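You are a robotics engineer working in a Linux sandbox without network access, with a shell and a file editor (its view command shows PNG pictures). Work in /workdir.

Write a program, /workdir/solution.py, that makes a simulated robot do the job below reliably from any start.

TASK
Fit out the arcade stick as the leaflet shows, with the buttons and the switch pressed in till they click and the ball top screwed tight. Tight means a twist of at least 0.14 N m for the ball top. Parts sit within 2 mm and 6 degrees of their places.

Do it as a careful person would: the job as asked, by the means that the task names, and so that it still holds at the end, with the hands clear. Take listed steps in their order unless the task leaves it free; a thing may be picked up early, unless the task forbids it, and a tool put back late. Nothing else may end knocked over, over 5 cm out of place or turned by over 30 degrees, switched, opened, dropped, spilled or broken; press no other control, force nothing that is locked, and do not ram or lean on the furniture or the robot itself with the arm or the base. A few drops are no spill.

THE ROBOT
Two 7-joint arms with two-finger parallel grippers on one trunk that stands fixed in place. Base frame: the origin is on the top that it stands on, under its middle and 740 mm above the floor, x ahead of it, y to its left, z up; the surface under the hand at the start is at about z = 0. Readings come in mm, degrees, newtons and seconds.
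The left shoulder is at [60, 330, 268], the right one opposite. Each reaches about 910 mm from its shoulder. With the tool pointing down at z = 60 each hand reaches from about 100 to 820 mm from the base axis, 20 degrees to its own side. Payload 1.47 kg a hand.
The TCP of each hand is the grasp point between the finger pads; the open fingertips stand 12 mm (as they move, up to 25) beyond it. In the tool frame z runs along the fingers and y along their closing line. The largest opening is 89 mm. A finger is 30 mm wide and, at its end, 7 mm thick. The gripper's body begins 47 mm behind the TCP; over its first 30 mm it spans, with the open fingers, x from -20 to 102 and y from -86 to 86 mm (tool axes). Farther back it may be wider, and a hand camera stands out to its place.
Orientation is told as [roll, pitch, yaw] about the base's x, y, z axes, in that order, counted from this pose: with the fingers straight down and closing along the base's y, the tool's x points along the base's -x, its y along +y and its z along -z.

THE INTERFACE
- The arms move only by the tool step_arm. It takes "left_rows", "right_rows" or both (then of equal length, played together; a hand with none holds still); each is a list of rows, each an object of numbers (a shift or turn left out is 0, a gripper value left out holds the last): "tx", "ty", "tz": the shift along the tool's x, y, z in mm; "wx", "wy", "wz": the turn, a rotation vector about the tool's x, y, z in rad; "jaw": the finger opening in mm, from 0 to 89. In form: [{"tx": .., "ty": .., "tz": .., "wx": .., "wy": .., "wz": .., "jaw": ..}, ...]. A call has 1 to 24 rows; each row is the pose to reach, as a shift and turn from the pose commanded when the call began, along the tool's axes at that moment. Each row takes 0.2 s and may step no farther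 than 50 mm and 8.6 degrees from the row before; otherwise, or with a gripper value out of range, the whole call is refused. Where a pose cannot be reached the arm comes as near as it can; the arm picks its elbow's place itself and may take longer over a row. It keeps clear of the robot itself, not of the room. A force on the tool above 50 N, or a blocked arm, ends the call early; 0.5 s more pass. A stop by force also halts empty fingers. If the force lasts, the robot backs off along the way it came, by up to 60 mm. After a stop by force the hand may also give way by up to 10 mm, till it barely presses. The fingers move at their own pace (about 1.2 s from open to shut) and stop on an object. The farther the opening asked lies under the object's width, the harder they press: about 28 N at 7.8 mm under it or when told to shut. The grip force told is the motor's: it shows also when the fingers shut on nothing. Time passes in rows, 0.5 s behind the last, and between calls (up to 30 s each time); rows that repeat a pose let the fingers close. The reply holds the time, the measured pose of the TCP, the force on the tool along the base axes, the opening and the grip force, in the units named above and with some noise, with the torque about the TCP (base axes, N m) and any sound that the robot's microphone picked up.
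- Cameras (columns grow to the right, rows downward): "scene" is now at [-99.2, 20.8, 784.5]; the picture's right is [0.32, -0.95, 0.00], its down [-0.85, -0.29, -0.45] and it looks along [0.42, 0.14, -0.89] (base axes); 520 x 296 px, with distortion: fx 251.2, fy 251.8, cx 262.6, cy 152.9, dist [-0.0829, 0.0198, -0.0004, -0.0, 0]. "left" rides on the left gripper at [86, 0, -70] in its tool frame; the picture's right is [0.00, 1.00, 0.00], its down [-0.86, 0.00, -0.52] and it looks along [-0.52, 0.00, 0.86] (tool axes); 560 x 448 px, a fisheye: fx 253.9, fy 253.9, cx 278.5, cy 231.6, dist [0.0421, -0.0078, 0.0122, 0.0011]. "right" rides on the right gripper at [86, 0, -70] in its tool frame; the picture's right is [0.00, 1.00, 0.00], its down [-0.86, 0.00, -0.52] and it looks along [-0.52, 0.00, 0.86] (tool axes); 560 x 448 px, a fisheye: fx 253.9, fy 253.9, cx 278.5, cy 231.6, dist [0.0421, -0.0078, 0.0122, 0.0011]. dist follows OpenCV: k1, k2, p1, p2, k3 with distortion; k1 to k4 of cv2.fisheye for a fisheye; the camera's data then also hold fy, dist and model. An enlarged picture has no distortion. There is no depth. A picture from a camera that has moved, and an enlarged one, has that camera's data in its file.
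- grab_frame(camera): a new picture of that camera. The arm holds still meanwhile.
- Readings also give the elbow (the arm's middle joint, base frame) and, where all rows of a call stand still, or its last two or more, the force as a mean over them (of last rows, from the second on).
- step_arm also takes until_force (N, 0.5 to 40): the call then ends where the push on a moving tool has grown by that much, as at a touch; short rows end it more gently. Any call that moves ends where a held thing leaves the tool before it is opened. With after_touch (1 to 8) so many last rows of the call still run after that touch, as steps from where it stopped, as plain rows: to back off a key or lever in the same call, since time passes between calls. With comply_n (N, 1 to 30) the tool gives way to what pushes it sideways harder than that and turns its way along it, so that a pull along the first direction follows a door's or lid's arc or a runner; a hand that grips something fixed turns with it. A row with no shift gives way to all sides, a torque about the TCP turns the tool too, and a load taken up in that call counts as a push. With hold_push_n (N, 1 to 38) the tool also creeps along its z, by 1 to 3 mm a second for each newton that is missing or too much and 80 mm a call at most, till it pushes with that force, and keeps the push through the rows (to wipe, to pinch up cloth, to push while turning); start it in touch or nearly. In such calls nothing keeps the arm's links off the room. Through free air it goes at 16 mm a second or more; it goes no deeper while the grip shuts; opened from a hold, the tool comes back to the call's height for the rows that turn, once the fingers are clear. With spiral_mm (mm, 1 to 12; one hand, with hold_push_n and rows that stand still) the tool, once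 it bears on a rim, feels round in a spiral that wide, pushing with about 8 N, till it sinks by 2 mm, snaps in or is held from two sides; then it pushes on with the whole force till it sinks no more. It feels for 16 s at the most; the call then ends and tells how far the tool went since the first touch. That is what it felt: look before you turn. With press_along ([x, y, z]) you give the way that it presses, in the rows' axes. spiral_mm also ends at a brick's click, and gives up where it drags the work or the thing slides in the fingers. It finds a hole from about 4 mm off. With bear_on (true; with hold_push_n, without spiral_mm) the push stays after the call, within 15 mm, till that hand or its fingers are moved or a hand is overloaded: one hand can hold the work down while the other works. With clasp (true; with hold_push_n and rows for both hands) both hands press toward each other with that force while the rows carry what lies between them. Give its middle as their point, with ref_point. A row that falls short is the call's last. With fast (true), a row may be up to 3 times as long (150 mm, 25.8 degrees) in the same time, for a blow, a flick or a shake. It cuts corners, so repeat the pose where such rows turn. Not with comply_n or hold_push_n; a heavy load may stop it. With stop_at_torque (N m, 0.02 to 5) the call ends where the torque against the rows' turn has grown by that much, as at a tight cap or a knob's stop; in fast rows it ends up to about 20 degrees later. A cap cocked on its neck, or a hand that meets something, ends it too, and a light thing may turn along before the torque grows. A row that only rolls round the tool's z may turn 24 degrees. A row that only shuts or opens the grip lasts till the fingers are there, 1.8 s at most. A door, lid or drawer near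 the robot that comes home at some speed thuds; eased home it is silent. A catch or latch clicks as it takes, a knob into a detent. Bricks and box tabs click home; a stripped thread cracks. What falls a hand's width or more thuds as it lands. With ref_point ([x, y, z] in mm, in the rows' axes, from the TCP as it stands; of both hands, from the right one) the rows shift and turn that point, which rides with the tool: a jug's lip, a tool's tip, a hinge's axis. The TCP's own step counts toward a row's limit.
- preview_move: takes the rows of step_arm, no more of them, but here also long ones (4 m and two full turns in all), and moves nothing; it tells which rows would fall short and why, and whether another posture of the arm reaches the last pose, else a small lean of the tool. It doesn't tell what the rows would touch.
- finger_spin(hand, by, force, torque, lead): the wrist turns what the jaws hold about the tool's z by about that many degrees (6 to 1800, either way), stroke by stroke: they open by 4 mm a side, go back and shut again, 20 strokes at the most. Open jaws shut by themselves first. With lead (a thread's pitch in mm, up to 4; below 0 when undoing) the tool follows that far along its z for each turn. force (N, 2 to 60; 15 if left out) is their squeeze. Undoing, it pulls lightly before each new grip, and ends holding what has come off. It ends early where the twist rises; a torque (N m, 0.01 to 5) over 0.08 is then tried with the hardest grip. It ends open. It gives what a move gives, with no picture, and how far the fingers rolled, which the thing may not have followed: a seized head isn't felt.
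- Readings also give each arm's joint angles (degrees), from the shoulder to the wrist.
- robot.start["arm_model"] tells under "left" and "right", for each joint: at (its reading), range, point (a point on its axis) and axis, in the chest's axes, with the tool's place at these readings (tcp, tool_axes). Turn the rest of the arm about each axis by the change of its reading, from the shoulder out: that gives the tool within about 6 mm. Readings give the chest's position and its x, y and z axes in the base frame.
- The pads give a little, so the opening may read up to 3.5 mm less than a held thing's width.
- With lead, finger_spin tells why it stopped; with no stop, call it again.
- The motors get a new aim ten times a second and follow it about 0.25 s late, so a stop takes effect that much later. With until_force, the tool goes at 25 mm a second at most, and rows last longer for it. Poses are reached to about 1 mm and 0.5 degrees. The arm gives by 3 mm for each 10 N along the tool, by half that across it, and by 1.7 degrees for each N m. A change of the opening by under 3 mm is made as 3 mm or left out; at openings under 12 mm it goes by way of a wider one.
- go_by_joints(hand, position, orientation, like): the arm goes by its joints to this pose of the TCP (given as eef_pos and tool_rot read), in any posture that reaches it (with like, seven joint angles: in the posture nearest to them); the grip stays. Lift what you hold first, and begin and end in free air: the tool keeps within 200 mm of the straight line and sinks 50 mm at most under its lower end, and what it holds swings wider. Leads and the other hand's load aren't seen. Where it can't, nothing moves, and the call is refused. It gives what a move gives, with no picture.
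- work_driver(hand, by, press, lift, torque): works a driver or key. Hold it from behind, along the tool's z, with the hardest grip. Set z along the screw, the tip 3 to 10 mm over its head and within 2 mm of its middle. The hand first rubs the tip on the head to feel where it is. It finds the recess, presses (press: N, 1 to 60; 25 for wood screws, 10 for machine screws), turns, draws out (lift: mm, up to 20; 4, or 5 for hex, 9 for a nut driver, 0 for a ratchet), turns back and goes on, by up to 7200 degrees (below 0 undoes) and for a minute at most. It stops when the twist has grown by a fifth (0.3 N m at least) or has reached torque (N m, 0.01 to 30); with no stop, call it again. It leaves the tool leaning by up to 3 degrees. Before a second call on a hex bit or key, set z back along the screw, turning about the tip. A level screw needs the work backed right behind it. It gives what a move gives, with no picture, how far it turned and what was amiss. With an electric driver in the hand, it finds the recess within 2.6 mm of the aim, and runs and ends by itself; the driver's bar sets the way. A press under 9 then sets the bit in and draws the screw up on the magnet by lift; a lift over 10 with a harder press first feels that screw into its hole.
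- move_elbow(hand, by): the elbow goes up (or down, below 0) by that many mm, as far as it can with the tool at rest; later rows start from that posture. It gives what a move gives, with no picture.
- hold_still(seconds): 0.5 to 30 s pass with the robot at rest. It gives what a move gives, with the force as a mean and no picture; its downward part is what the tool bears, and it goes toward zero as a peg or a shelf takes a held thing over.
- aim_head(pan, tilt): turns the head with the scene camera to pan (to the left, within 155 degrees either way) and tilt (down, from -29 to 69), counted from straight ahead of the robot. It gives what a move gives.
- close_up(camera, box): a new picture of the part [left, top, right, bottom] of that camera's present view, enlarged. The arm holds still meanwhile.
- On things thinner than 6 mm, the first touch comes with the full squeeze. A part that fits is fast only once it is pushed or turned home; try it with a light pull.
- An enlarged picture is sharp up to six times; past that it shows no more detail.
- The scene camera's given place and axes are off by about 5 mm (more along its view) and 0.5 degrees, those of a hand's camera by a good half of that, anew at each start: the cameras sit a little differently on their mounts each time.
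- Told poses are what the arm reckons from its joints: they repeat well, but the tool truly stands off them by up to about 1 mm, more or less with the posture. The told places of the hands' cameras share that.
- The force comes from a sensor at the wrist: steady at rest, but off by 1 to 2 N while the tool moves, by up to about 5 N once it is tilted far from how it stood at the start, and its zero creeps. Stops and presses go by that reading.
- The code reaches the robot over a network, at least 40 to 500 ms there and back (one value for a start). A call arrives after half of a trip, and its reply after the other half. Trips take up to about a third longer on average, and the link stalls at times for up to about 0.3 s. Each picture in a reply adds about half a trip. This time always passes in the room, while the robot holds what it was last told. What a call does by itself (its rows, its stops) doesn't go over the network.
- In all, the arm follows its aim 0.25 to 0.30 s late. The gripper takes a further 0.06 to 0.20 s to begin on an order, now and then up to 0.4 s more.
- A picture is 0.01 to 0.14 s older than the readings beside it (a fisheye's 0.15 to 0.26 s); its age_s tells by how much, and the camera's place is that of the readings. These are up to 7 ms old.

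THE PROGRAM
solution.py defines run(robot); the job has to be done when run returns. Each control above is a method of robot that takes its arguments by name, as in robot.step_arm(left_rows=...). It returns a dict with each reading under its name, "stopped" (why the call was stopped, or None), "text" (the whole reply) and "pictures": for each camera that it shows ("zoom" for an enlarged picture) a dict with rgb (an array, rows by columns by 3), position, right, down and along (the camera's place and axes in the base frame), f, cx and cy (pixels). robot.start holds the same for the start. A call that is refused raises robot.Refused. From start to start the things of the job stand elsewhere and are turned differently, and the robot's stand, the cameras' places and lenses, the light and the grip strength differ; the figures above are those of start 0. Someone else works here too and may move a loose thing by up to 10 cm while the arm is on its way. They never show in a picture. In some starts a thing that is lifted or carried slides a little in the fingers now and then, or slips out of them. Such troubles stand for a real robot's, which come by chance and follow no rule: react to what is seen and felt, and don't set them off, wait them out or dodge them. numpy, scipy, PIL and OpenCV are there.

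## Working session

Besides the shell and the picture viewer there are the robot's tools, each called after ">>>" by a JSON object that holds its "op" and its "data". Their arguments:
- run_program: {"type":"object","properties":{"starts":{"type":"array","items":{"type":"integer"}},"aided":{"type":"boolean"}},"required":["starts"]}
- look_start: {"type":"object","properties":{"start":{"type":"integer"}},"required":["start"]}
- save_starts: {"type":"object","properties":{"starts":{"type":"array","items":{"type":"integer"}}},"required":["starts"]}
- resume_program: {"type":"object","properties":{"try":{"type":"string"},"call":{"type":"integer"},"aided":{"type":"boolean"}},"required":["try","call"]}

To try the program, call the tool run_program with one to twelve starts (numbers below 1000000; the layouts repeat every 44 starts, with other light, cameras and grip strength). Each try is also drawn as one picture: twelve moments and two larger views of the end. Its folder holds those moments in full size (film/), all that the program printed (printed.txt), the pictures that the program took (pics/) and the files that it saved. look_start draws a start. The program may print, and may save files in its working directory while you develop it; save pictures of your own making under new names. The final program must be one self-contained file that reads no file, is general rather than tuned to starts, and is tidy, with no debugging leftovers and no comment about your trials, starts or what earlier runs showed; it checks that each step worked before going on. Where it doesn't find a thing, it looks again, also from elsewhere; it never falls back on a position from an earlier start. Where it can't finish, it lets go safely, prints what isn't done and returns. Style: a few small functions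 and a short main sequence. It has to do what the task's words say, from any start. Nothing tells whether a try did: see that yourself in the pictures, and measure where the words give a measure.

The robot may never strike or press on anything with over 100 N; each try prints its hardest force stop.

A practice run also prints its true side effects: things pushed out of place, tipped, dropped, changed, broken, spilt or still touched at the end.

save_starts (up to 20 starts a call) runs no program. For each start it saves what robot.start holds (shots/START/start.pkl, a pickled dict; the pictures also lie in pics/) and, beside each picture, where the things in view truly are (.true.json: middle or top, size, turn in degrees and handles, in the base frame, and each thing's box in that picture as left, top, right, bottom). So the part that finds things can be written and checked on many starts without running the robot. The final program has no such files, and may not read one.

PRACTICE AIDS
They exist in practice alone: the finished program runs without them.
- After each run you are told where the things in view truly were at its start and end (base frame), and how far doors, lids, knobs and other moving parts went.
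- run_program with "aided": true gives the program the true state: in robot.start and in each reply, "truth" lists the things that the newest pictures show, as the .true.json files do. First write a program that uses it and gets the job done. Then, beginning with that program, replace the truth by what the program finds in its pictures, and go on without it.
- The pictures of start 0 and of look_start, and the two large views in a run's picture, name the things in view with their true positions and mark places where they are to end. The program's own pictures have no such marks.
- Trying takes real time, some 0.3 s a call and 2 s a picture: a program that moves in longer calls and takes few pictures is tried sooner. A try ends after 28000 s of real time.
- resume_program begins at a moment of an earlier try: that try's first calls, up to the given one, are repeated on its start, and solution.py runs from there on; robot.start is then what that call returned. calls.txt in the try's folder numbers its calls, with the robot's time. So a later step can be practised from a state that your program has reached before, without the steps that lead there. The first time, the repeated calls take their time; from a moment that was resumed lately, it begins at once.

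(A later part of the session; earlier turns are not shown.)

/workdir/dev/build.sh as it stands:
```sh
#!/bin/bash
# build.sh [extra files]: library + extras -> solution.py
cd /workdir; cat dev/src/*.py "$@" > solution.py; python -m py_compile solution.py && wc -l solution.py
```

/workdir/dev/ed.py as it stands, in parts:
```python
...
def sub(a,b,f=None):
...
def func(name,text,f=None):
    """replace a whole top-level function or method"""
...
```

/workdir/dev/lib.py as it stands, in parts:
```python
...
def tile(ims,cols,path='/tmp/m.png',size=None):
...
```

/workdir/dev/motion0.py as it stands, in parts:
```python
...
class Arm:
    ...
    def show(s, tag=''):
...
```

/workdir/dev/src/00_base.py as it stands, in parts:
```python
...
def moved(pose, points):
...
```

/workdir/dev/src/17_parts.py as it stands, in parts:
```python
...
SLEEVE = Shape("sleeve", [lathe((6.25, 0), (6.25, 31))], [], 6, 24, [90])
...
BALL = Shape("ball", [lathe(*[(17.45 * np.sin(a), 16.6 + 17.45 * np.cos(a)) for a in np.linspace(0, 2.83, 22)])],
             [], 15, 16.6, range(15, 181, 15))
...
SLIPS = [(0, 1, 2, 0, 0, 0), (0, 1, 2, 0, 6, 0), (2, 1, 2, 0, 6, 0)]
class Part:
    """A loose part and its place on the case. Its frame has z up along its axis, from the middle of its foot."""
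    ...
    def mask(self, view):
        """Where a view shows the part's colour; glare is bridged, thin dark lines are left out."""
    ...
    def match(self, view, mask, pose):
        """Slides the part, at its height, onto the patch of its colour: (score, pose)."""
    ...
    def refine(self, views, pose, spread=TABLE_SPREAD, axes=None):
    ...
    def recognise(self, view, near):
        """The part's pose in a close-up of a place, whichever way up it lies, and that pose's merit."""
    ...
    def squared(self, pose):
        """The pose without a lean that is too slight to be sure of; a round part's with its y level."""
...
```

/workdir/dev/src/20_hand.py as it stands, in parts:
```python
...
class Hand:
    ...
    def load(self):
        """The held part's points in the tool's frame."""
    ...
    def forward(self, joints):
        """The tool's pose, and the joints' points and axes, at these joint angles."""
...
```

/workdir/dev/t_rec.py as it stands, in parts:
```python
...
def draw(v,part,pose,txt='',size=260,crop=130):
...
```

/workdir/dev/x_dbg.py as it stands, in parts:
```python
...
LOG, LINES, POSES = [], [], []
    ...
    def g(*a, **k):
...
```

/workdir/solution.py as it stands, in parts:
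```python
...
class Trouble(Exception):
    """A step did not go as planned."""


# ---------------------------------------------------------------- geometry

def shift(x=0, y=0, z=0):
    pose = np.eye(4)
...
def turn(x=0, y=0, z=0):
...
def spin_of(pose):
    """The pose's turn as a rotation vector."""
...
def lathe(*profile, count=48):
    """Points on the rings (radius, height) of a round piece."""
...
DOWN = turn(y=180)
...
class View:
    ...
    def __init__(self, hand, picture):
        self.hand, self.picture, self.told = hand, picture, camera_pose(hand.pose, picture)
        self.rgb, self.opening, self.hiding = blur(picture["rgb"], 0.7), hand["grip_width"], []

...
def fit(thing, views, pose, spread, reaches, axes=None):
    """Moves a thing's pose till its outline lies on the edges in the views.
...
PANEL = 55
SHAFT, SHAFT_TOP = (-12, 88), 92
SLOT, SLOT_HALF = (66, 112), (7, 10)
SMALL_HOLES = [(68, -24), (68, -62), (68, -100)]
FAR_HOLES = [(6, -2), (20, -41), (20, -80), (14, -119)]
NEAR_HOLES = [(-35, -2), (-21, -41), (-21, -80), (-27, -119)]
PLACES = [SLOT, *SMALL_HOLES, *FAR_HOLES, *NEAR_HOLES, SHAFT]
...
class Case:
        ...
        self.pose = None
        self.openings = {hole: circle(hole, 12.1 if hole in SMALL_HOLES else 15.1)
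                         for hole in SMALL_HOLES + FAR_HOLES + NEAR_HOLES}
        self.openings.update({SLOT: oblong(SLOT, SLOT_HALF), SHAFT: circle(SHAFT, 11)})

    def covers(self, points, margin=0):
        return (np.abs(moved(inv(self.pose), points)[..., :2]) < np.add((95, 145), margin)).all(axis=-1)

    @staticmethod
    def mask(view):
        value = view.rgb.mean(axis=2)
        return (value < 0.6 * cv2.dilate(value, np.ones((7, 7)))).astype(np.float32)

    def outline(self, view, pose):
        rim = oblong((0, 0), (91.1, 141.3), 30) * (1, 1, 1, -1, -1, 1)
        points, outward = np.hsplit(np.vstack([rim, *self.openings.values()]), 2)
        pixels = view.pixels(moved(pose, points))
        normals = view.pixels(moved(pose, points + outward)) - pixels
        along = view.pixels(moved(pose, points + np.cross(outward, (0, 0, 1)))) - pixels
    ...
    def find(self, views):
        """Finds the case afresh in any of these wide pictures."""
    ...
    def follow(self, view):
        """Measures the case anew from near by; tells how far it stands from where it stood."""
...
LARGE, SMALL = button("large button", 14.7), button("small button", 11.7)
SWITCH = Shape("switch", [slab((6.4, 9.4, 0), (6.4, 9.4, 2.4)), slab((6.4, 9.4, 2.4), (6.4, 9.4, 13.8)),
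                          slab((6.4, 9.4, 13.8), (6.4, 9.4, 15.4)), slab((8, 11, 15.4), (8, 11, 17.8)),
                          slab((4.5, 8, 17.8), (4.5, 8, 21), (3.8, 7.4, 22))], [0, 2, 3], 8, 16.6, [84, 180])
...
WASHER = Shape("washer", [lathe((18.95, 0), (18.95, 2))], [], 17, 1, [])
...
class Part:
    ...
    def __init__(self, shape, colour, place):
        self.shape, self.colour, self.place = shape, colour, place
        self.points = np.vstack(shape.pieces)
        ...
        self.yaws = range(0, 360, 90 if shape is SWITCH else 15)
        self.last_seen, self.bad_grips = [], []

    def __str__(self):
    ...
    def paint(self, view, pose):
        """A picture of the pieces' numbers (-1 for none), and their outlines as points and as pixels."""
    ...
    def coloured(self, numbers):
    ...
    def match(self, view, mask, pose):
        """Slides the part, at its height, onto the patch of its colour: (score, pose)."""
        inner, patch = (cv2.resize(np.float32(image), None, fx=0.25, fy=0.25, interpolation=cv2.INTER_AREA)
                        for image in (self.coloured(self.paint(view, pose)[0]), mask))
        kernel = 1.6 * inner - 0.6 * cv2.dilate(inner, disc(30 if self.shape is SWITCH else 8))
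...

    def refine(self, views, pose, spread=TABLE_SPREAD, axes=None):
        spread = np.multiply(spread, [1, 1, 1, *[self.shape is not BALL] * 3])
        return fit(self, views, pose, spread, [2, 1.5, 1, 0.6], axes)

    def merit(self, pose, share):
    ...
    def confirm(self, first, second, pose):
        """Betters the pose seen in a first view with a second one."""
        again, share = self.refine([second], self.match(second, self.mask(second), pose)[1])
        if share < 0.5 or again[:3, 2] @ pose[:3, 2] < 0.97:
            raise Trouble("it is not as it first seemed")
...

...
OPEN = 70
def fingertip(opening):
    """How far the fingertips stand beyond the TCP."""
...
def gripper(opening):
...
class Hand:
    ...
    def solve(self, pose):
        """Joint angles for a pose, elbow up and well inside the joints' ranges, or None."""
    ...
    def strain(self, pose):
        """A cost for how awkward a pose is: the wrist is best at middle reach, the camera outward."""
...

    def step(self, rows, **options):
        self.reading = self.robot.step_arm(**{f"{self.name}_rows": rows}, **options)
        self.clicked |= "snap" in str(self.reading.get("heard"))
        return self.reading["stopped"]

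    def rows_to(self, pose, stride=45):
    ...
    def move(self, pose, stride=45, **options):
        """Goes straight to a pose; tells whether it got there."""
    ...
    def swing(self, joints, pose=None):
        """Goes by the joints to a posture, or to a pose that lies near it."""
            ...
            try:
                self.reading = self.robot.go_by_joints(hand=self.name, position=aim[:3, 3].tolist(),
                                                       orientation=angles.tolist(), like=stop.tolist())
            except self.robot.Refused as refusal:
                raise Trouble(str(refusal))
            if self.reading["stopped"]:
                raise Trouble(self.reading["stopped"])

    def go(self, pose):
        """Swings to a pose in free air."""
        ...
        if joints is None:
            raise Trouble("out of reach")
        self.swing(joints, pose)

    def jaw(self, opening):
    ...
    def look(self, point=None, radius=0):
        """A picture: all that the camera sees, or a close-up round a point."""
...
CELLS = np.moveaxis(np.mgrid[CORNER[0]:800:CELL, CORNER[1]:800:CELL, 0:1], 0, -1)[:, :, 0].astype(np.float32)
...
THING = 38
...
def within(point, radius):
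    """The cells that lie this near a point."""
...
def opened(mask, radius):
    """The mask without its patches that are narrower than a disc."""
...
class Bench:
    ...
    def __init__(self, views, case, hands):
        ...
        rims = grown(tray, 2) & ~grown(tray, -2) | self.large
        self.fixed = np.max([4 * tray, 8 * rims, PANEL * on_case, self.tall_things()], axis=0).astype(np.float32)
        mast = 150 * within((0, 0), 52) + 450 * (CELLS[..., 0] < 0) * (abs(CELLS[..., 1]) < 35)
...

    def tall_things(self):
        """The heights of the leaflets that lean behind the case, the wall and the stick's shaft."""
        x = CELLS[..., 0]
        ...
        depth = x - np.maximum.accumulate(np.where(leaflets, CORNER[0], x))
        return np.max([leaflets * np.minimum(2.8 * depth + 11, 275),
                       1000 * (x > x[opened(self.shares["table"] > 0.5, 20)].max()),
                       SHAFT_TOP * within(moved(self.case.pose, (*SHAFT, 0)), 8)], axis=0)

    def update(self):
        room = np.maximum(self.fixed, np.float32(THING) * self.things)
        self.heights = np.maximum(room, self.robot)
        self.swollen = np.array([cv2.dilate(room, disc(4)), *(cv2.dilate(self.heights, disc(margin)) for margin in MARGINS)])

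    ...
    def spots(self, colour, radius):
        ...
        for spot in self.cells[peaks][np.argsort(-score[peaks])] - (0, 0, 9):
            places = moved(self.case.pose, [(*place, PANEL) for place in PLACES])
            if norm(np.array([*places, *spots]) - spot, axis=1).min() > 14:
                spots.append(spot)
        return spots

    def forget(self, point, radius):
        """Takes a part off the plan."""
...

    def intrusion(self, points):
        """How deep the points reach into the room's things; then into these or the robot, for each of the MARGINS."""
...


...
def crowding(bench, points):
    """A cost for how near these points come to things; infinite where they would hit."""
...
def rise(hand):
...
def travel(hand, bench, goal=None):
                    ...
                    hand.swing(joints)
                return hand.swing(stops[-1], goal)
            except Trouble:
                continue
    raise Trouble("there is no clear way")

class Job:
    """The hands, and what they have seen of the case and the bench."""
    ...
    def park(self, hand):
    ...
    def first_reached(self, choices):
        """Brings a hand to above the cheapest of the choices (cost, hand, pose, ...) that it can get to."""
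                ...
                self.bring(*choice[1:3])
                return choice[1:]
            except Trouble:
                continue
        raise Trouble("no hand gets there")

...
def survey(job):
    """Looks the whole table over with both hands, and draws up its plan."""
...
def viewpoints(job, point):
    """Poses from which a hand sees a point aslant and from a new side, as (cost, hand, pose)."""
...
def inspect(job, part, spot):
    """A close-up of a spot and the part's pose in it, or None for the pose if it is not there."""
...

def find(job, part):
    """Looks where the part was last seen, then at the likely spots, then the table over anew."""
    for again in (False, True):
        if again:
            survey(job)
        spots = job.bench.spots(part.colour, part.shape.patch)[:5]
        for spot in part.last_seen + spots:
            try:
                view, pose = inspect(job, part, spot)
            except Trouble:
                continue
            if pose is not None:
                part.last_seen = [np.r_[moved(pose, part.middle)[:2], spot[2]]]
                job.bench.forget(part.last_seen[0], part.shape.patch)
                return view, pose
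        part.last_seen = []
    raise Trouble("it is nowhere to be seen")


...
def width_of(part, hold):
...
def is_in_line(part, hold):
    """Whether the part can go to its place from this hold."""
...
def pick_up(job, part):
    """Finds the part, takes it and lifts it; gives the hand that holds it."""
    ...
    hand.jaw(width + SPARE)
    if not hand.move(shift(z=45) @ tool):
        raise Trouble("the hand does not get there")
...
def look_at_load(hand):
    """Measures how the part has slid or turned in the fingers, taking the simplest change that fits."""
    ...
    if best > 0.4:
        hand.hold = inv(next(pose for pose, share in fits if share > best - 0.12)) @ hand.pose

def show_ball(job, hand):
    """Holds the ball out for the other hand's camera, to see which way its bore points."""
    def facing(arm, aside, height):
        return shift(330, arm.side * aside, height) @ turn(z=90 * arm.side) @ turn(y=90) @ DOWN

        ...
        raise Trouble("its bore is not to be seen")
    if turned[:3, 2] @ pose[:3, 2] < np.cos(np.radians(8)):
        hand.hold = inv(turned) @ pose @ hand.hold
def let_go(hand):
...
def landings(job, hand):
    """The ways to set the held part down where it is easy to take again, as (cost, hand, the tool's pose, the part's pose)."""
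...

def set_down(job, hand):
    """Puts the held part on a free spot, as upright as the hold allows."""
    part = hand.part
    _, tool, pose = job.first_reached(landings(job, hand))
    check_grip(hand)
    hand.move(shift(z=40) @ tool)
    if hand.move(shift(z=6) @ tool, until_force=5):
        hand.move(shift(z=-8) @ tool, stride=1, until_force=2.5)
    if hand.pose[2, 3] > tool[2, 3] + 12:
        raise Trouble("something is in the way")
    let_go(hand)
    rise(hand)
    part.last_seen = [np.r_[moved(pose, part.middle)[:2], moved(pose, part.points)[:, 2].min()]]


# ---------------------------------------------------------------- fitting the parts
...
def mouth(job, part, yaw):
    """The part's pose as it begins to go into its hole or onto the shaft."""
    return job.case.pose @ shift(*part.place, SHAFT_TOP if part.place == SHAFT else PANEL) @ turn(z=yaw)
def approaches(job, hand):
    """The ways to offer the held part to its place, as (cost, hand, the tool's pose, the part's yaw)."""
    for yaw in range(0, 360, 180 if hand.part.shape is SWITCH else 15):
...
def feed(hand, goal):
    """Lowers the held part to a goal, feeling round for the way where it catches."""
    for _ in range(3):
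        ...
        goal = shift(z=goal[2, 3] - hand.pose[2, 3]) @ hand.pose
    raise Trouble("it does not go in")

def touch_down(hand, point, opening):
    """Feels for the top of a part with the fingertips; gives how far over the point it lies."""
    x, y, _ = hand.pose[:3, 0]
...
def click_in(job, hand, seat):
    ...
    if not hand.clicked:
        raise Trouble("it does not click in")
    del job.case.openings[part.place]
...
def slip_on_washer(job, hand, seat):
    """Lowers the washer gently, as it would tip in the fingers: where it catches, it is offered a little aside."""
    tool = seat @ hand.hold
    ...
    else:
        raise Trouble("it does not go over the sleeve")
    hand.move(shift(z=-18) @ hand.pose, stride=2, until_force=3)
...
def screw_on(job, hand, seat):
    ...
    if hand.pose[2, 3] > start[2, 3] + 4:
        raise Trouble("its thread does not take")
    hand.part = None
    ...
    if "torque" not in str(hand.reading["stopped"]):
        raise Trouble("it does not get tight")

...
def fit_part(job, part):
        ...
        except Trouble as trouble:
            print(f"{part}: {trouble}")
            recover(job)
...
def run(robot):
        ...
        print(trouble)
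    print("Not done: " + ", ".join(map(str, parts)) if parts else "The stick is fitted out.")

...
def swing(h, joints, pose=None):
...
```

View /tmp/m.png

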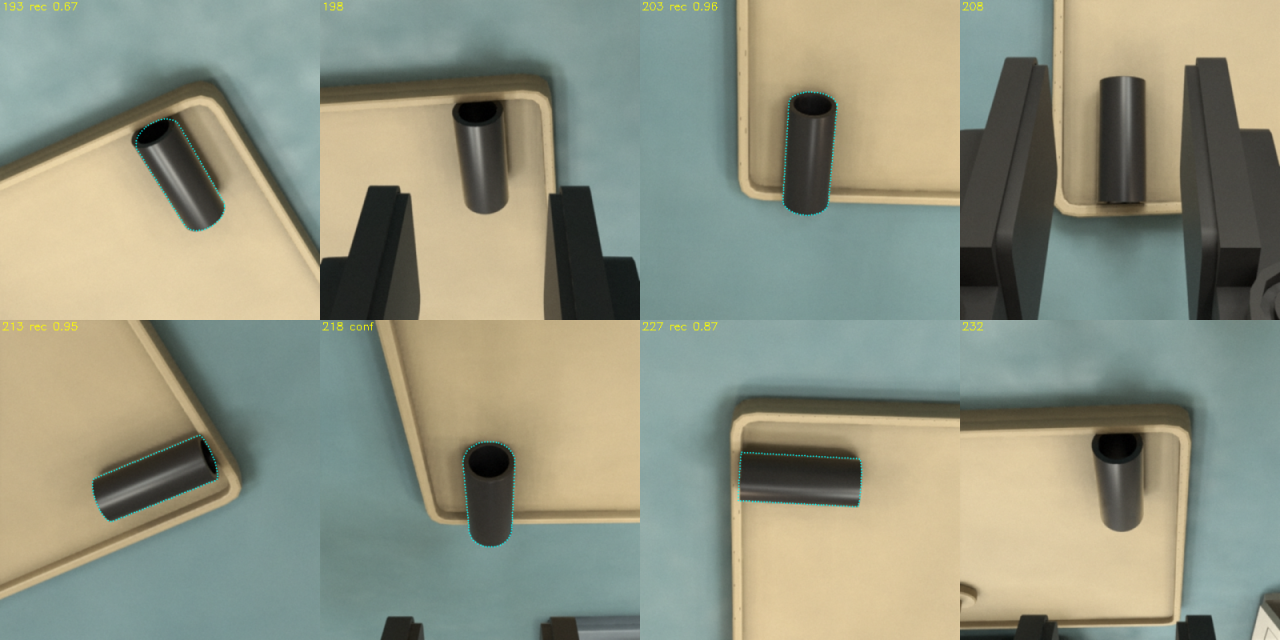

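```bash
cd /workdir; cat > /tmp/a.py <<'E'
exec(open('/workdir/dev/t_rec.py').read().split("if __name__")[0])
path='/workdir/runs/021_start9/views.pkl'
H,V,s=load(path); POSES=pickle.load(open(path,'rb'))[2]
by={v.tag[1]:(i,v) for i,v in enumerate(V)}
p=Part(SLEEVE,'black',None); ims=[]
for a,b in ((193,198),(203,208),(213,218),(227,232)):
    i,f=by[a]; j,g=by[b]; f.hand.mount=f.x['mount']
    pose=p.squared([m for m in POSES if m[0]==i][0][3])
    sc,m=p.match(g,p.mask(g),pose)
    again,share=p.refine([g],m)
    r,merit=p.recognise(g,np.r_[moved(pose,p.middle)[:2],2])
    print(a,'first',moved(pose,p.middle),pose[:3,2],'match %.2f'%sc,moved(m,p.middle),'again %.2f'%share,again[:3,2],'rec %.2f'%merit,moved(r,p.middle),r[:3,2],'tool',g.tool[:3,3],g.tool[:3,1],g.tool[:3,2])
    ims+= [draw(g,p,m,'match',320,1),draw(g,p,again,'again',320,1),np.uint8(255*p.mask(g))]
tile(ims,6,size=220)
h=H['left']
for a,b in (([8,-35,-1,157,93,84,-123],[40,-18,0,148,0,50,70]),([7,-35,0,157,93,84,-123],[-2,-3,0,136,-23,40,0]),([7,-35,-1,157,93,84,-122],[40,-25,0,119,0,86,70])):
    P=np.array([h.forward(j)[0][:3,3] for j in np.linspace(a,b,11)]); d=P[-1]-P[0]; d/=norm(d); q=P-P[0]
    print('dev',norm(q-np.outer(q@d,d),axis=1).max(),'sink',P[[0,-1],2].min()-P[:,2].min()); print(P[::2])
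E
python /tmp/a.py; grep -h -B2 'inspect .*\] t' runs/01[89]*/log.txt runs/02*/log.txt | grep merit | awk '{m=$NF; $NF=""; $1=""; a[$0]=a[$0]" "m} END{for(k in a) print k":"a[k]}' | cut -c1-200
```

```text
193 first [473.78 296.78  10.71] [-0.12 -0.98 -0.13] match 0.81 [493.29 264.12  10.71] again 0.00 [-0.12 -0.98 -0.13] rec -0.00 [493.11 260.76   8.25] [0. 1. 0.] tool [476.9 317.7  77.7] [ 0.99 -0.12  0.  ] [-0.01 -0.13 -0.99]
203 first [473.28 300.04   6.73] [0.07 1.   0.05] match 0.79 [498.85 291.19   6.73] again 0.00 [0.07 1.   0.05] rec -0.00 [498.03 291.3    8.25] [0. 1. 0.] tool [474.9 318.4  74.3] [-1.    0.07  0.  ] [-0.06 -0.79 -0.61]
213 first [474.87 296.2    7.78] [-0.07 -1.    0.  ] match 0.92 [474.02 300.5    7.78] again 1.00 [-0.06 -1.   -0.01] rec 0.99 [473.48 298.6    9.12] [-0.06 -1.   -0.01] tool [473.7 284.8  77.1] [-1.    0.06  0.  ] [ 0.03  0.5  -0.87]
227 first [474.5  297.47  12.13] [-0.08 -1.   -0.02] match 0.83 [475.03 314.85  12.13] again 0.38 [-0.08 -0.99  0.09] rec 0.42 [473.65 300.87   7.53] [-0.08 -0.97 -0.25] tool [474.8 309.5  82. ] [ 1.   -0.08  0.  ] [-0.04 -0.48 -0.88]
dev 56.68559715110032 sink 0.0
[[327.27  58.52 381.48]
 [293.9   51.36 300.18]
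 [274.    68.44 233.66]
 [275.04  94.22 187.26]
 [295.67 111.51 162.1 ]
 [326.2  106.77 155.28]]
dev 88.6924464343055 sink 2.336003892035052
[[327.99  58.25 379.13]
 [343.21  97.79 282.57]
 [366.38 169.49 209.99]
 [402.26 254.01 168.3 ]
 [451.54 331.1  154.23]
 [509.71 385.19 156.57]]
dev 86.08506188150898 sink 36.60853964260741
[[331.97  63.22 381.48]
 [288.13  43.08 359.4 ]
 [262.65  48.23 337.68]
 [262.09  68.1  325.76]
 [285.58  90.96 332.04]
 [325.65 107.22 362.37]]
 the black washer : 0.09 0.00 0.00 0.00 0.76 0.50 0.96 0.76 0.90 1.00 -0.07 0.00 0.00 0.78 0.11 0.00 0.80 0.13 0.84 0.00 0.00 0.15 0.11 0.12 0.11 0.79 -0.07 0.00 0.76 0.07 0.00 1.00 0.14 0.82 0.00 0.0
 the red ball : 1.00 0.94 0.99 0.83 0.78 1.00 1.00 0.88 1.00 0.99 0.78 0.94 0.97 0.92
 the orange small button : 0.88
 the white small button : 0.72
 the red large button : 0.73 0.75 0.75 0.71 0.65 0.73 0.75 0.68 0.78 0.73 0.72 0.69 0.74 0.64
 the blue large button : 0.96
 the black sleeve : 0.65 1.00 0.83 1.00 0.19 0.34 0.28 0.42 0.27 0.18 0.73 0.82 0.75 0.18 0.97 0.86 0.20 0.91 0.19 0.67 0.52 0.57 1.00 0.87 1.00 0.36 0.82 0.86 0.22 0.96 0.86 0.19 0.92 0.21 0.58 0.52 
 the purple switch : 0.68 0.93 0.93 0.90 0.93 0.84 0.66 0.77 0.71 0.93 0.92
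```

View /tmp/m.png

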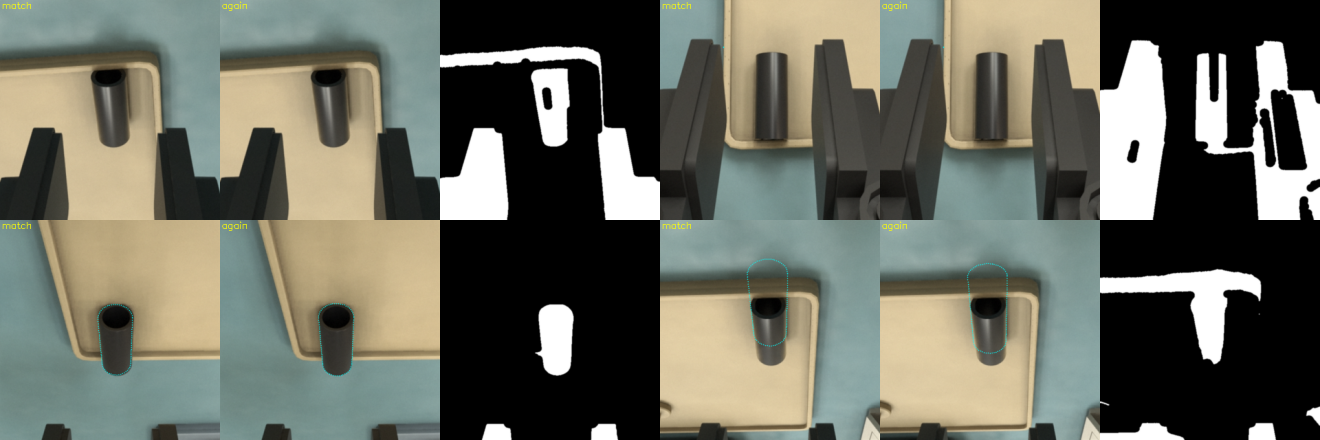

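```bash
cd /workdir; cat dev/t_rec.py | head -20; cat > /tmp/a.py <<'E'
exec(open('/workdir/dev/t_rec.py').read().split("if __name__")[0])
ims=[]
for run,n in (('021_start1',206),('021_start16',226),('021_start19',258)):
    path=f'/workdir/runs/{run}/views.pkl'
    H,V,s=load(path); v=[v for v in V if v.tag[1]==n][0]; v.hand.mount=v.x['mount']
    p=Part(BALL,'red',None); e=v.tool@inv(v.x['hold'])
    for sp in SLIPS:
        q,sh=p.refine([v],e,sp,v.tool); print(run,sp,'%.2f'%sh,(inv(v.tool)@q-inv(v.tool)@e)[:3,3])
    ims+=[draw(v,p,e,'exp',330,1),draw(v,p,q,'fit',330,1)]
tile(ims,6,size=260)
E
python /tmp/a.py
```

```text
exec(open('/workdir/dev/lib.py').read())
def prep(path):
    H,V,s=load(path); c=Case(); c.find([v for v in V if v.tag=='calib'][:1])
    for h in H.values():
        h.gains=white_balance([v for v in V if v.hand is h and v.tag=='survey'])
        c.pose,sh=fit(c,[v for v in V if v.hand is h and v.tag=='calib'],c.pose,[5,5,0,0,0,2,3,3,4,.4,.4,.4],[10,5,2,1])
    return H,V,c
SH={'large':LARGE,'small':SMALL,'rocke':SWITCH,'shaft':SLEEVE,'dust ':WASHER,'ball ':BALL}
def part_of(v):
    sh=SH[v.tag[2][:5]]
    if sh in (LARGE,SMALL) if False else sh is LARGE or sh is SMALL:
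        L=v.labels[230:330,230:330].ravel(); col=COLOURS[np.bincount(L).argmax()]
    else: col={'switch':'purple','ball':'red'}.get(sh.name,'black')
    return Part(sh,col,None)
def draw(v,part,pose,txt='',size=260,crop=130):
    im=v.picture['rgb'].copy(); P,N=part.outline(v,pose)
    for u in v.pixels(moved(pose,P)): cv2.circle(im,tuple(np.int32(u*16)),16,(0,255,255),-1,shift=4)
    im=cv2.resize(im[crop:-crop,crop:-crop],(size,size),interpolation=cv2.INTER_AREA); cv2.putText(im,txt,(2,12),0,.45,(255,255,0)); return im
def tilt_of(T): return np.degrees(np.arccos(np.clip(T[2,2],-1,1)))
def oblique(v,P):
021_start1 (0, 1, 2, 0, 0, 0) 0.51 [0.   0.18 0.07]
021_start1 (0, 1, 2, 0, 6, 0) 0.51 [0.   0.18 0.07]
021_start1 (2, 1, 2, 0, 6, 0) 0.68 [-2.03 -0.23  2.21]
021_start16 (0, 1, 2, 0, 0, 0) 0.53 [0.   0.31 0.05]
021_start16 (0, 1, 2, 0, 6, 0) 0.53 [0.   0.31 0.05]
021_start16 (2, 1, 2, 0, 6, 0) 0.61 [-1.47  0.02  1.66]
021_start19 (0, 1, 2, 0, 0, 0) 0.76 [ 0.   -0.01 -0.4 ]
021_start19 (0, 1, 2, 0, 6, 0) 0.76 [ 0.   -0.01 -0.4 ]
021_start19 (2, 1, 2, 0, 6, 0) 0.78 [-0.18 -0.02 -0.24]
```

View /tmp/m.png

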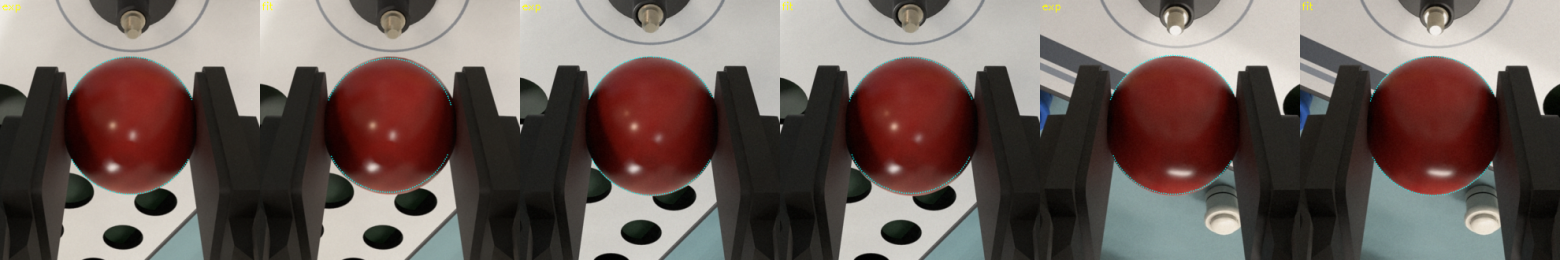

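```bash
cd /workdir; cat dev/ed.py; cat > /tmp/e.py <<'E'
import sys; sys.path.insert(0,'/workdir/dev')
from ed import *
sub('''    """A step did not go as planned."""
''','''    """A step did not go as planned."""


class NoWay(Trouble):
    """An arm cannot get to where it should go."""
''')
# parts
sub('''for image in (self.coloured(self.paint(view, pose)[0]), mask))''','''for image in (self.coloured(self.paint(view, pose)[0]), mask * view.in_sight))''')
sub('''        return fit(self, views, pose, spread, [2, 1.5, 1, 0.6], axes)
''','''        fitted, share = fit(self, views, pose, spread, [2, 1.5, 1, 0.6], axes)
        unseen_roll = 0 if self.shape is SWITCH else spin_of(inv(pose) @ fitted)[2]
        return fitted @ turn(z=-unseen_roll), share
''')
sub('''        again, share = self.refine([second], self.match(second, self.mask(second), pose)[1])
''','''        guesses = pose, self.match(second, self.mask(second), pose)[1]
        again, share = max((self.refine([second], guess) for guess in guesses), key=lambda result: result[1])
''')
sub('''        self.last_seen, self.bad_grips = [], []
''','''        self.last_seen, self.bad_grips, self.offered_by = None, [], None
''')
# hand
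sub('''        self.reading = self.robot.step_arm(**{f"{self.name}_rows": rows}, **options)
        self.clicked |= "snap" in str(self.reading.get("heard"))
        return self.reading["stopped"]
''','''        return self.note(self.robot.step_arm(**{f"{self.name}_rows": rows}, **options))
''')
sub('''    def step(self, rows, **options):''','''    def note(self, reply):
        """Takes in the reply to a move; gives why it was stopped, if it was."""
        self.reading = reply
        self.clicked |= "snap" in str(reply.get("heard"))
        if self.part and "left the tool" in str(reply["stopped"]):
            raise Trouble("it slipped out of the fingers")
        return reply["stopped"]

    def step(self, rows, **options):''')
sub('''                self.reading = self.robot.go_by_joints(hand=self.name, position=aim[:3, 3].tolist(),
                                                       orientation=angles.tolist(), like=stop.tolist())
            except self.robot.Refused as refusal:
                raise Trouble(str(refusal))
            if self.reading["stopped"]:
                raise Trouble(self.reading["stopped"])
''','''                reply = self.robot.go_by_joints(hand=self.name, position=aim[:3, 3].tolist(),
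                                                orientation=angles.tolist(), like=stop.tolist())
            except self.robot.Refused as refusal:
                raise NoWay(str(refusal))
            if self.note(reply):
                raise Trouble(reply["stopped"])
''')
sub('''raise Trouble("out of reach")''','''raise NoWay("out of reach")''')
sub('''                return hand.swing(stops[-1], goal)
            except Trouble:
                continue
    raise Trouble("there is no clear way")''','''                return hand.swing(stops[-1], goal)
            except NoWay:
                continue
    raise NoWay("there is no clear way")''')
sub('''                return choice[1:]
            except Trouble:
                continue
        raise Trouble("no hand gets there")''','''                return choice[1:]
            except NoWay:
                continue
        raise NoWay("no hand gets there")''')
# bench
sub('''PANEL * on_case, self.tall_things()], axis=0).astype(np.float32)''','''self.tall_things()], axis=0)''')
sub('''        """The heights of the leaflets that lean behind the case, the wall and the stick's shaft."""''','''        """The heights of the leaflets that lean behind the case, and of the wall."""''')
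sub('''        return np.max([leaflets * np.minimum(2.8 * depth + 11, 275),
                       1000 * (x > x[opened(self.shares["table"] > 0.5, 20)].max()),
                       SHAFT_TOP * within(moved(self.case.pose, (*SHAFT, 0)), 8)], axis=0)
''','''        wall = x > x[opened(self.shares["table"] > 0.5, 20)].max()
        return np.maximum(leaflets * np.minimum(2.8 * depth + 11, 275), 1000 * wall)
''')
sub('''        room = np.maximum(self.fixed, np.float32(THING) * self.things)
''','''        """Works the heights out anew."""
        room = np.float32(np.max([self.fixed, THING * self.things, PANEL * self.case.covers(CELLS)], axis=0))
        for place in self.case.filled():
            room[within(place, 17)] = PANEL + 8
        room[within(moved(self.case.pose, (*SHAFT, 0)), 8)] = SHAFT_TOP
''')
sub('''            places = moved(self.case.pose, [(*place, PANEL) for place in PLACES])
            if norm(np.array([*places, *spots]) - spot, axis=1).min() > 14:
''','''            if all(norm(other - spot) > 14 for other in spots + self.case.filled(or_dark=colour == "black")):
''')
sub('''    @staticmethod
    def mask(view):
        value = view.rgb.mean(axis=2)''','''    def filled(self, or_dark=False):
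        """The places that have their parts; with or_dark, the open ones too."""
        return [moved(self.pose, (*place, PANEL)) for place in PLACES if or_dark or place not in self.openings]

    @staticmethod
    def mask(view):
        value = view.rgb.mean(axis=2)''')
sub('''    def intrusion(self, points):''','''    def block(self, point):
        """Notes a thing that the pictures did not show."""
        self.things |= within(point, 30)
        self.update()

    def intrusion(self, points):''')
func('inspect','''def inspect(job, part, spot, least_merit):
    """A close-up of a spot and the part's pose in it, from more sides where in doubt; None if it is not there."""
    rivals = [Part(shape, colour, None) for shape, colour, _ in LEAFLET if colour == part.colour and shape is not part.shape]
    for _ in range(3):
        hand, _ = job.first_reached(viewpoints(job, spot))
        hand.jaw(OPEN)
        view = hand.look(spot + (0, 0, 12), 40)
        job.looks.append((spot, view.pose[:3, 3] - spot))
        pose, merit = part.recognise(view, spot + (0, 0, 10 * (part.shape is WASHER)))
        if merit < 0.4 or rivals and rivals[0].recognise(view, spot)[1] > max(merit, 0.7):
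            return None
        if merit > least_merit:
            return view, pose
        spot = np.r_[moved(pose, part.middle)[:2], spot[2]]
    return None
''')
func('find','''def find(job, part):
    """Looks where the part was last seen or else at the likely spots, then over the whole table anew."""
    for again, least_merit in enumerate((0.72, 0.72, 0.6)):
        if again:
            survey(job)
        spots = job.bench.spots(part.colour, part.shape.patch)[:5] if part.last_seen is None else [part.last_seen]
        for spot in spots:
            try:
                found = inspect(job, part, spot, least_merit)
            except NoWay:
                continue
            if found:
                part.last_seen = np.r_[moved(found[1], part.middle)[:2], spot[2]]
                job.bench.forget(part.last_seen, part.shape.patch)
                return found
        part.last_seen = None
    raise Lost("it is nowhere to be seen")
''')
sub('''    """An arm cannot get to where it should go."""
''','''    """An arm cannot get to where it should go."""


class Lost(Exception):
    """A thing cannot be found."""
''')
sub('''    if not hand.move(shift(z=45) @ tool):''','''    if not hand.move(shift(z=45) @ tool, until_force=10):''')
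sub('''if share > best - 0.12)''','''if share > 0.72 * best)''')
sub('''turn(z=90 * arm.side) @ turn(y=90) @ DOWN''','''turn(z=90 * arm.side) @ turn(y=85) @ DOWN''')
sub('''np.cos(np.radians(8))''','''np.cos(np.radians(5))''')
func('set_down','''def set_down(job, hand):
    """Puts the held part on a free spot, as upright as the hold allows."""
    part, part.offered_by = hand.part, None
    for _ in range(3):
        _, tool, pose = job.first_reached(landings(job, hand))
        check_grip(hand)
        if hand.move(shift(z=6) @ tool, until_force=5):
            hand.move(shift(z=-8) @ tool, stride=1, until_force=2.5)
        if hand.pose[2, 3] < tool[2, 3] + 10:
            let_go(hand)
            part.last_seen = np.r_[moved(pose, part.middle)[:2], moved(pose, part.points)[:, 2].min()]
            return rise(hand)
        job.bench.block(pose[:3, 3])
    raise Trouble("there is no room to set it down")
''')
E
python /tmp/e.py; cat > dev/src/70_fit.py <<'E'


# ---------------------------------------------------------------- fitting the parts

LEAFLET = [(SWITCH, "purple", SLOT),
           *((SMALL, colour, hole) for colour, hole in zip(("white", "orange", "white"), SMALL_HOLES)),
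           *((LARGE, colour, hole) for colour, hole in zip(("blue", "red", "yellow", "green"), FAR_HOLES)),
           *((LARGE, colour, hole) for colour, hole in zip(("yellow", "green", "blue", "red"), NEAR_HOLES)),
           (SLEEVE, "black", SHAFT), (WASHER, "black", SHAFT), (BALL, "red", SHAFT)]
SEATS = {"sleeve": 52.5, "washer": PANEL, "ball": 84.4}
FIRST_TURN = range(20, 201, 20)
TIGHT = 0.2  # N m


def mouth(job, part, yaw=0):
    """The part's pose as it begins to go into its hole or onto the shaft."""
    return job.case.pose @ shift(*part.place, SHAFT_TOP if part.place == SHAFT else PANEL) @ turn(z=yaw)


def approaches(job, hand):
    """The ways to offer the held part to its place, as (cost, hand, the tool's pose, the part's yaw)."""
    for yaw in range(0, 360, 180 if hand.part.shape is SWITCH else 15):
        tool = mouth(job, hand.part, yaw) @ hand.hold
        if hand.part.shape is BALL and any(hand.solve(tool @ turn(z=angle)) is None for angle in FIRST_TURN):
            continue
        outward = tool[:2, 0] @ (tool - job.case.pose)[:2, 3]
        yield crowding(job.bench, moved(tool, gripper(50)) + (0, 0, 5)) + hand.strain(tool) - outward / 8, hand, tool, yaw


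def feed(hand, goal):
    """Lowers the held part to a goal, feeling round for the way where it catches."""
    for _ in range(3):
        hand.move(goal, stride=3, until_force=5)
        if hand.pose[2, 3] < goal[2, 3] + 2:
            return
        hand.step([{}] * 3, hold_push_n=8, spiral_mm=4)
        goal = shift(z=goal[2, 3] - hand.pose[2, 3]) @ hand.pose
    raise Trouble("it does not go in")


def put_in_hole(hand, tool):
    tips = moved(tool, gripper(round(hand["grip_width"])))[:, 2].min() - PANEL
    feed(hand, shift(z=(3 if hand.part.shape is SWITCH else 9.5) - tips) @ tool)
    let_go(hand)


def put_on_sleeve(hand, tool):
    feed(hand, shift(z=-38) @ tool)
    let_go(hand)


def put_on_washer(hand, tool):
    """Lowers the washer gently, as it would tip in the fingers: where it catches, it is offered a little aside."""
    for aside in [(0, 0, 0), *lathe((1, 0), (1.8, 0), count=7)[[0, 3, 6, 2, 5, 1, 4, 7, 10, 13, 9, 12, 8, 11]]]:
        hand.move(shift(*aside) @ shift(z=-5) @ tool, until_force=5)
        if hand.move(shift(*aside) @ shift(z=-14) @ tool, stride=0.7, until_force=2):
            hand.move(shift(z=-18) @ hand.pose, stride=2, until_force=3)
            return let_go(hand)
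    raise Trouble("it does not go over the sleeve")


def put_on_ball(hand, tool):
    """Starts the ball on its thread, and tries it with a light pull."""
    hand.move(shift(z=-6) @ tool, stride=1, until_force=3)
    hand.step([{}] * 3, hold_push_n=6, spiral_mm=2)
    hand.step([{"wz": np.radians(angle)} for angle in FIRST_TURN], hold_push_n=5)
    start = hand.pose
    hand.move(shift(z=5) @ start, stride=0.7, until_force=9)
    if hand.pose[2, 3] > start[2, 3] + 4:
        raise Trouble("its thread does not take")
    let_go(hand)


def put_in_place(job, hand):
    """Takes the held part over its place, measures both anew, and puts it in or on."""
    part = hand.part
    _, _, yaw = job.first_reached(approaches(job, hand))
    if job.case.follow(hand.look()) > 5:
        job.bench.update()
        _, _, yaw = job.first_reached(approaches(job, hand))
        job.case.follow(hand.look())
    look_at_load(hand)
    if not is_in_line(part, hand.hold):
        raise Trouble("it has turned in the fingers")
    tool = mouth(job, part, yaw) @ hand.hold
    part.offered_by, hand.clicked = hand, False
    hand.move(shift(z=6) @ tool)
    check_grip(hand)
    part.last_seen = np.r_[mouth(job, part)[:2, 3], PANEL]
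    {"sleeve": put_on_sleeve, "washer": put_on_washer, "ball": put_on_ball}.get(part.shape.name, put_in_hole)(hand, tool)


def touch_down(hand, point, opening):
    """Feels for the top of a part with the fingertips; gives how far over the point it lies."""
    x, y, _ = hand.pose[:3, 0]
    touch = shift(*point) @ turn(z=np.degrees(np.arctan2(-y, -x))) @ shift(z=fingertip(opening)) @ DOWN
    hand.move(shift(z=max(20, hand.pose[2, 3] - touch[2, 3] + 12)) @ touch)
    hand.jaw(opening)
    hand.move(shift(z=-4) @ touch, stride=3, until_force=4)
    return hand.pose[2, 3] - touch[2, 3]


def height_over_seat(job, hand, part):
    """Looks how far above its seat on the shaft a part is."""
    rise(hand)
    hand.jaw(OPEN)
    seat = job.case.pose @ shift(*SHAFT, SEATS[part.shape.name])
    view = hand.look(moved(seat, part.middle), 36)
    fits = (part.refine([view], shift(z=height) @ seat, SLIPS[0], hand.pose) for height in (0, 3, 6))
    pose, share = max(fits, key=lambda result: result[1])
    if share < 0.3:
        raise Trouble("it is not on the shaft")
    return pose[2, 3] - seat[2, 3]


def press_home(job, hand, part):
    """Presses a button or the switch till it clicks."""
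    if not -3 < touch_down(hand, moved(mouth(job, part), (0, 0, 8)), 0) < 5:
        raise Trouble("it does not sit in its opening")
    for force in (18, 25, 33):
        if not hand.clicked:
            hand.step([{}] * 6, hold_push_n=force)
    if not hand.clicked:
        raise Trouble("it does not click in")


def screw_tight(job, hand, part):
    """Turns the ball on its thread till it is tight."""
    height = height_over_seat(job, hand, part)
    x, y, _ = hand.pose[:3, 0]
    centre = job.case.pose @ shift(*SHAFT, SEATS["ball"] + height + BALL.waist)
    hand.move(shift(*centre[:3, 3]) @ turn(z=np.degrees(np.arctan2(-y, -x))) @ shift(z=18) @ DOWN, until_force=8)
    for _ in range(8):
        stopped = hand.note(hand.robot.finger_spin(hand=hand.name, by=1800, force=25, torque=TIGHT, lead=1))
        if stopped:
            break
    if "torque" not in str(stopped):
        raise Trouble("it does not get tight")


def fasten(job, part):
    """Makes a part that was put in its place fast there, and checks that it is."""
    hand, part.offered_by = part.offered_by, None
    if part.place != SHAFT:
        press_home(job, hand, part)
    else:
        if part.shape is BALL:
            screw_tight(job, hand, part)
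        if part.shape is WASHER:
            touch_down(hand, (*mouth(job, part)[:2, 3], PANEL + 2), 22)
        if height_over_seat(job, hand, part) > 3:
            raise Trouble("it is not all the way down")
    rise(hand)
    job.case.openings.pop(part.place, None)
    job.bench.update()


def bring_to_place(job, part):
    """Picks the part up and puts it in its place; from a hold that does not allow this, sets it down more upright."""
    hand = pick_up(job, part)
    if part.shape is BALL and is_in_line(part, hand.hold):
        show_ball(job, hand)
    if is_in_line(part, hand.hold):
        put_in_place(job, hand)
    else:
        set_down(job, hand)


def recover(job):
    """Puts down what the hands still hold, notes where it fell if it slipped, and lifts them clear."""
    for hand in job.hands:
        if hand.part and grips_load(hand):
            try:
                set_down(job, hand)
            except Trouble:
                if grips_load(hand):
                    raise
        if hand.part:
            below = hand.pose[:3, 3] * (1, 1, 0)
            hand.part.last_seen, hand.part = below + (0, 0, PANEL * job.case.covers(below)), None
        rise(hand)


def fit_part(job, part):
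    for _ in range(12):
        try:
            if not part.offered_by:
                bring_to_place(job, part)
            if part.offered_by:
                return fasten(job, part)
        except Trouble as trouble:
            print(f"{part}: {trouble}")
            recover(job)
    raise Trouble("it has failed too often")


def run(robot):
    job, parts = Job(robot), [Part(*entry) for entry in LEAFLET]
    try:
        survey(job)
        while parts:
            fit_part(job, parts[0])
            parts.pop(0)
        for hand in job.hands:
            job.park(hand)
        print("The stick is fitted out.")
    except (Trouble, Lost) as trouble:
        print(f"Stopped, as {trouble}. Not done: {', '.join(map(str, parts))}")
E
cat > /tmp/e.py <<'E'
import sys; sys.path.insert(0,'/workdir/dev')
from ed import *
func('check_grip','''def grips_load(hand):
    return abs(hand["grip_width"] + 1 - width_of(hand.part, hand.hold)) < 4


def check_grip(hand):
    if not grips_load(hand):
        raise Trouble("it is not in the fingers")
''')
E
python /tmp/e.py; dev/build.sh; sed -n '/^def grips_load/,/^def pick_up/p' solution.py
```

```text
import glob
def sub(a,b,f=None):
    fs=[g for g in glob.glob('/workdir/dev/src/*.py')+['/workdir/dev/x_dbg.py'] if a in open(g).read() and (f is None or f in g)]
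    assert len(fs)==1,(fs,a); s=open(fs[0]).read(); assert s.count(a)==1,(s.count(a),a); open(fs[0],'w').write(s.replace(a,b))
def func(name,text,f=None):
    """replace a whole top-level function or method"""
    import re
    pat=re.compile(r'^( *)def '+name+r'\(.*?\n(?=\n*(?:\Z|(?!\1 )[ ]*\S))',re.S|re.M)
    fs=[g for g in glob.glob('/workdir/dev/src/*.py') if pat.search(open(g).read()) and (f is None or f in g)]
    assert len(fs)==1,(fs,name); s=open(fs[0]).read(); assert len(pat.findall(s))==1,name
    open(fs[0],'w').write(pat.sub(lambda m:text.lstrip('\n'),s))
1334 solution.py
def grips_load(hand):
    return abs(hand["grip_width"] + 1 - width_of(hand.part, hand.hold)) < 4


def check_grip(hand):
    if not grips_load(hand):
        raise Trouble("it is not in the fingers")


def pick_up(job, part):Traceback (most recent call last):
  File "/tmp/e.py", line 118, in <module>
    func('find','''def find(job, part):
    ~~~~^^^^^^^^^^^^^^^^^^^^^^^^^^^^^^^
        """Looks where the part was last seen or else at the likely spots, then over the whole table anew."""
        ^^^^^^^^^^^^^^^^^^^^^^^^^^^^^^^^^^^^^^^^^^^^^^^^^^^^^^^^^^^^^^^^^^^^^^^^^^^^^^^^^^^^^^^^^^^^^^^^^^^^^
    ...<14 lines>...
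        raise Lost("it is nowhere to be seen")
        ^^^^^^^^^^^^^^^^^^^^^^^^^^^^^^^^^^^^^^
    ''')
    ^^^^
  File "/workdir/dev/ed.py", line 10, in func
    assert len(fs)==1,(fs,name); s=open(fs[0]).read(); assert len(pat.findall(s))==1,name
           ^^^^^^^^^^
AssertionError: (['/workdir/dev/src/15_case.py', '/workdir/dev/src/50_find.py'], 'find')
```

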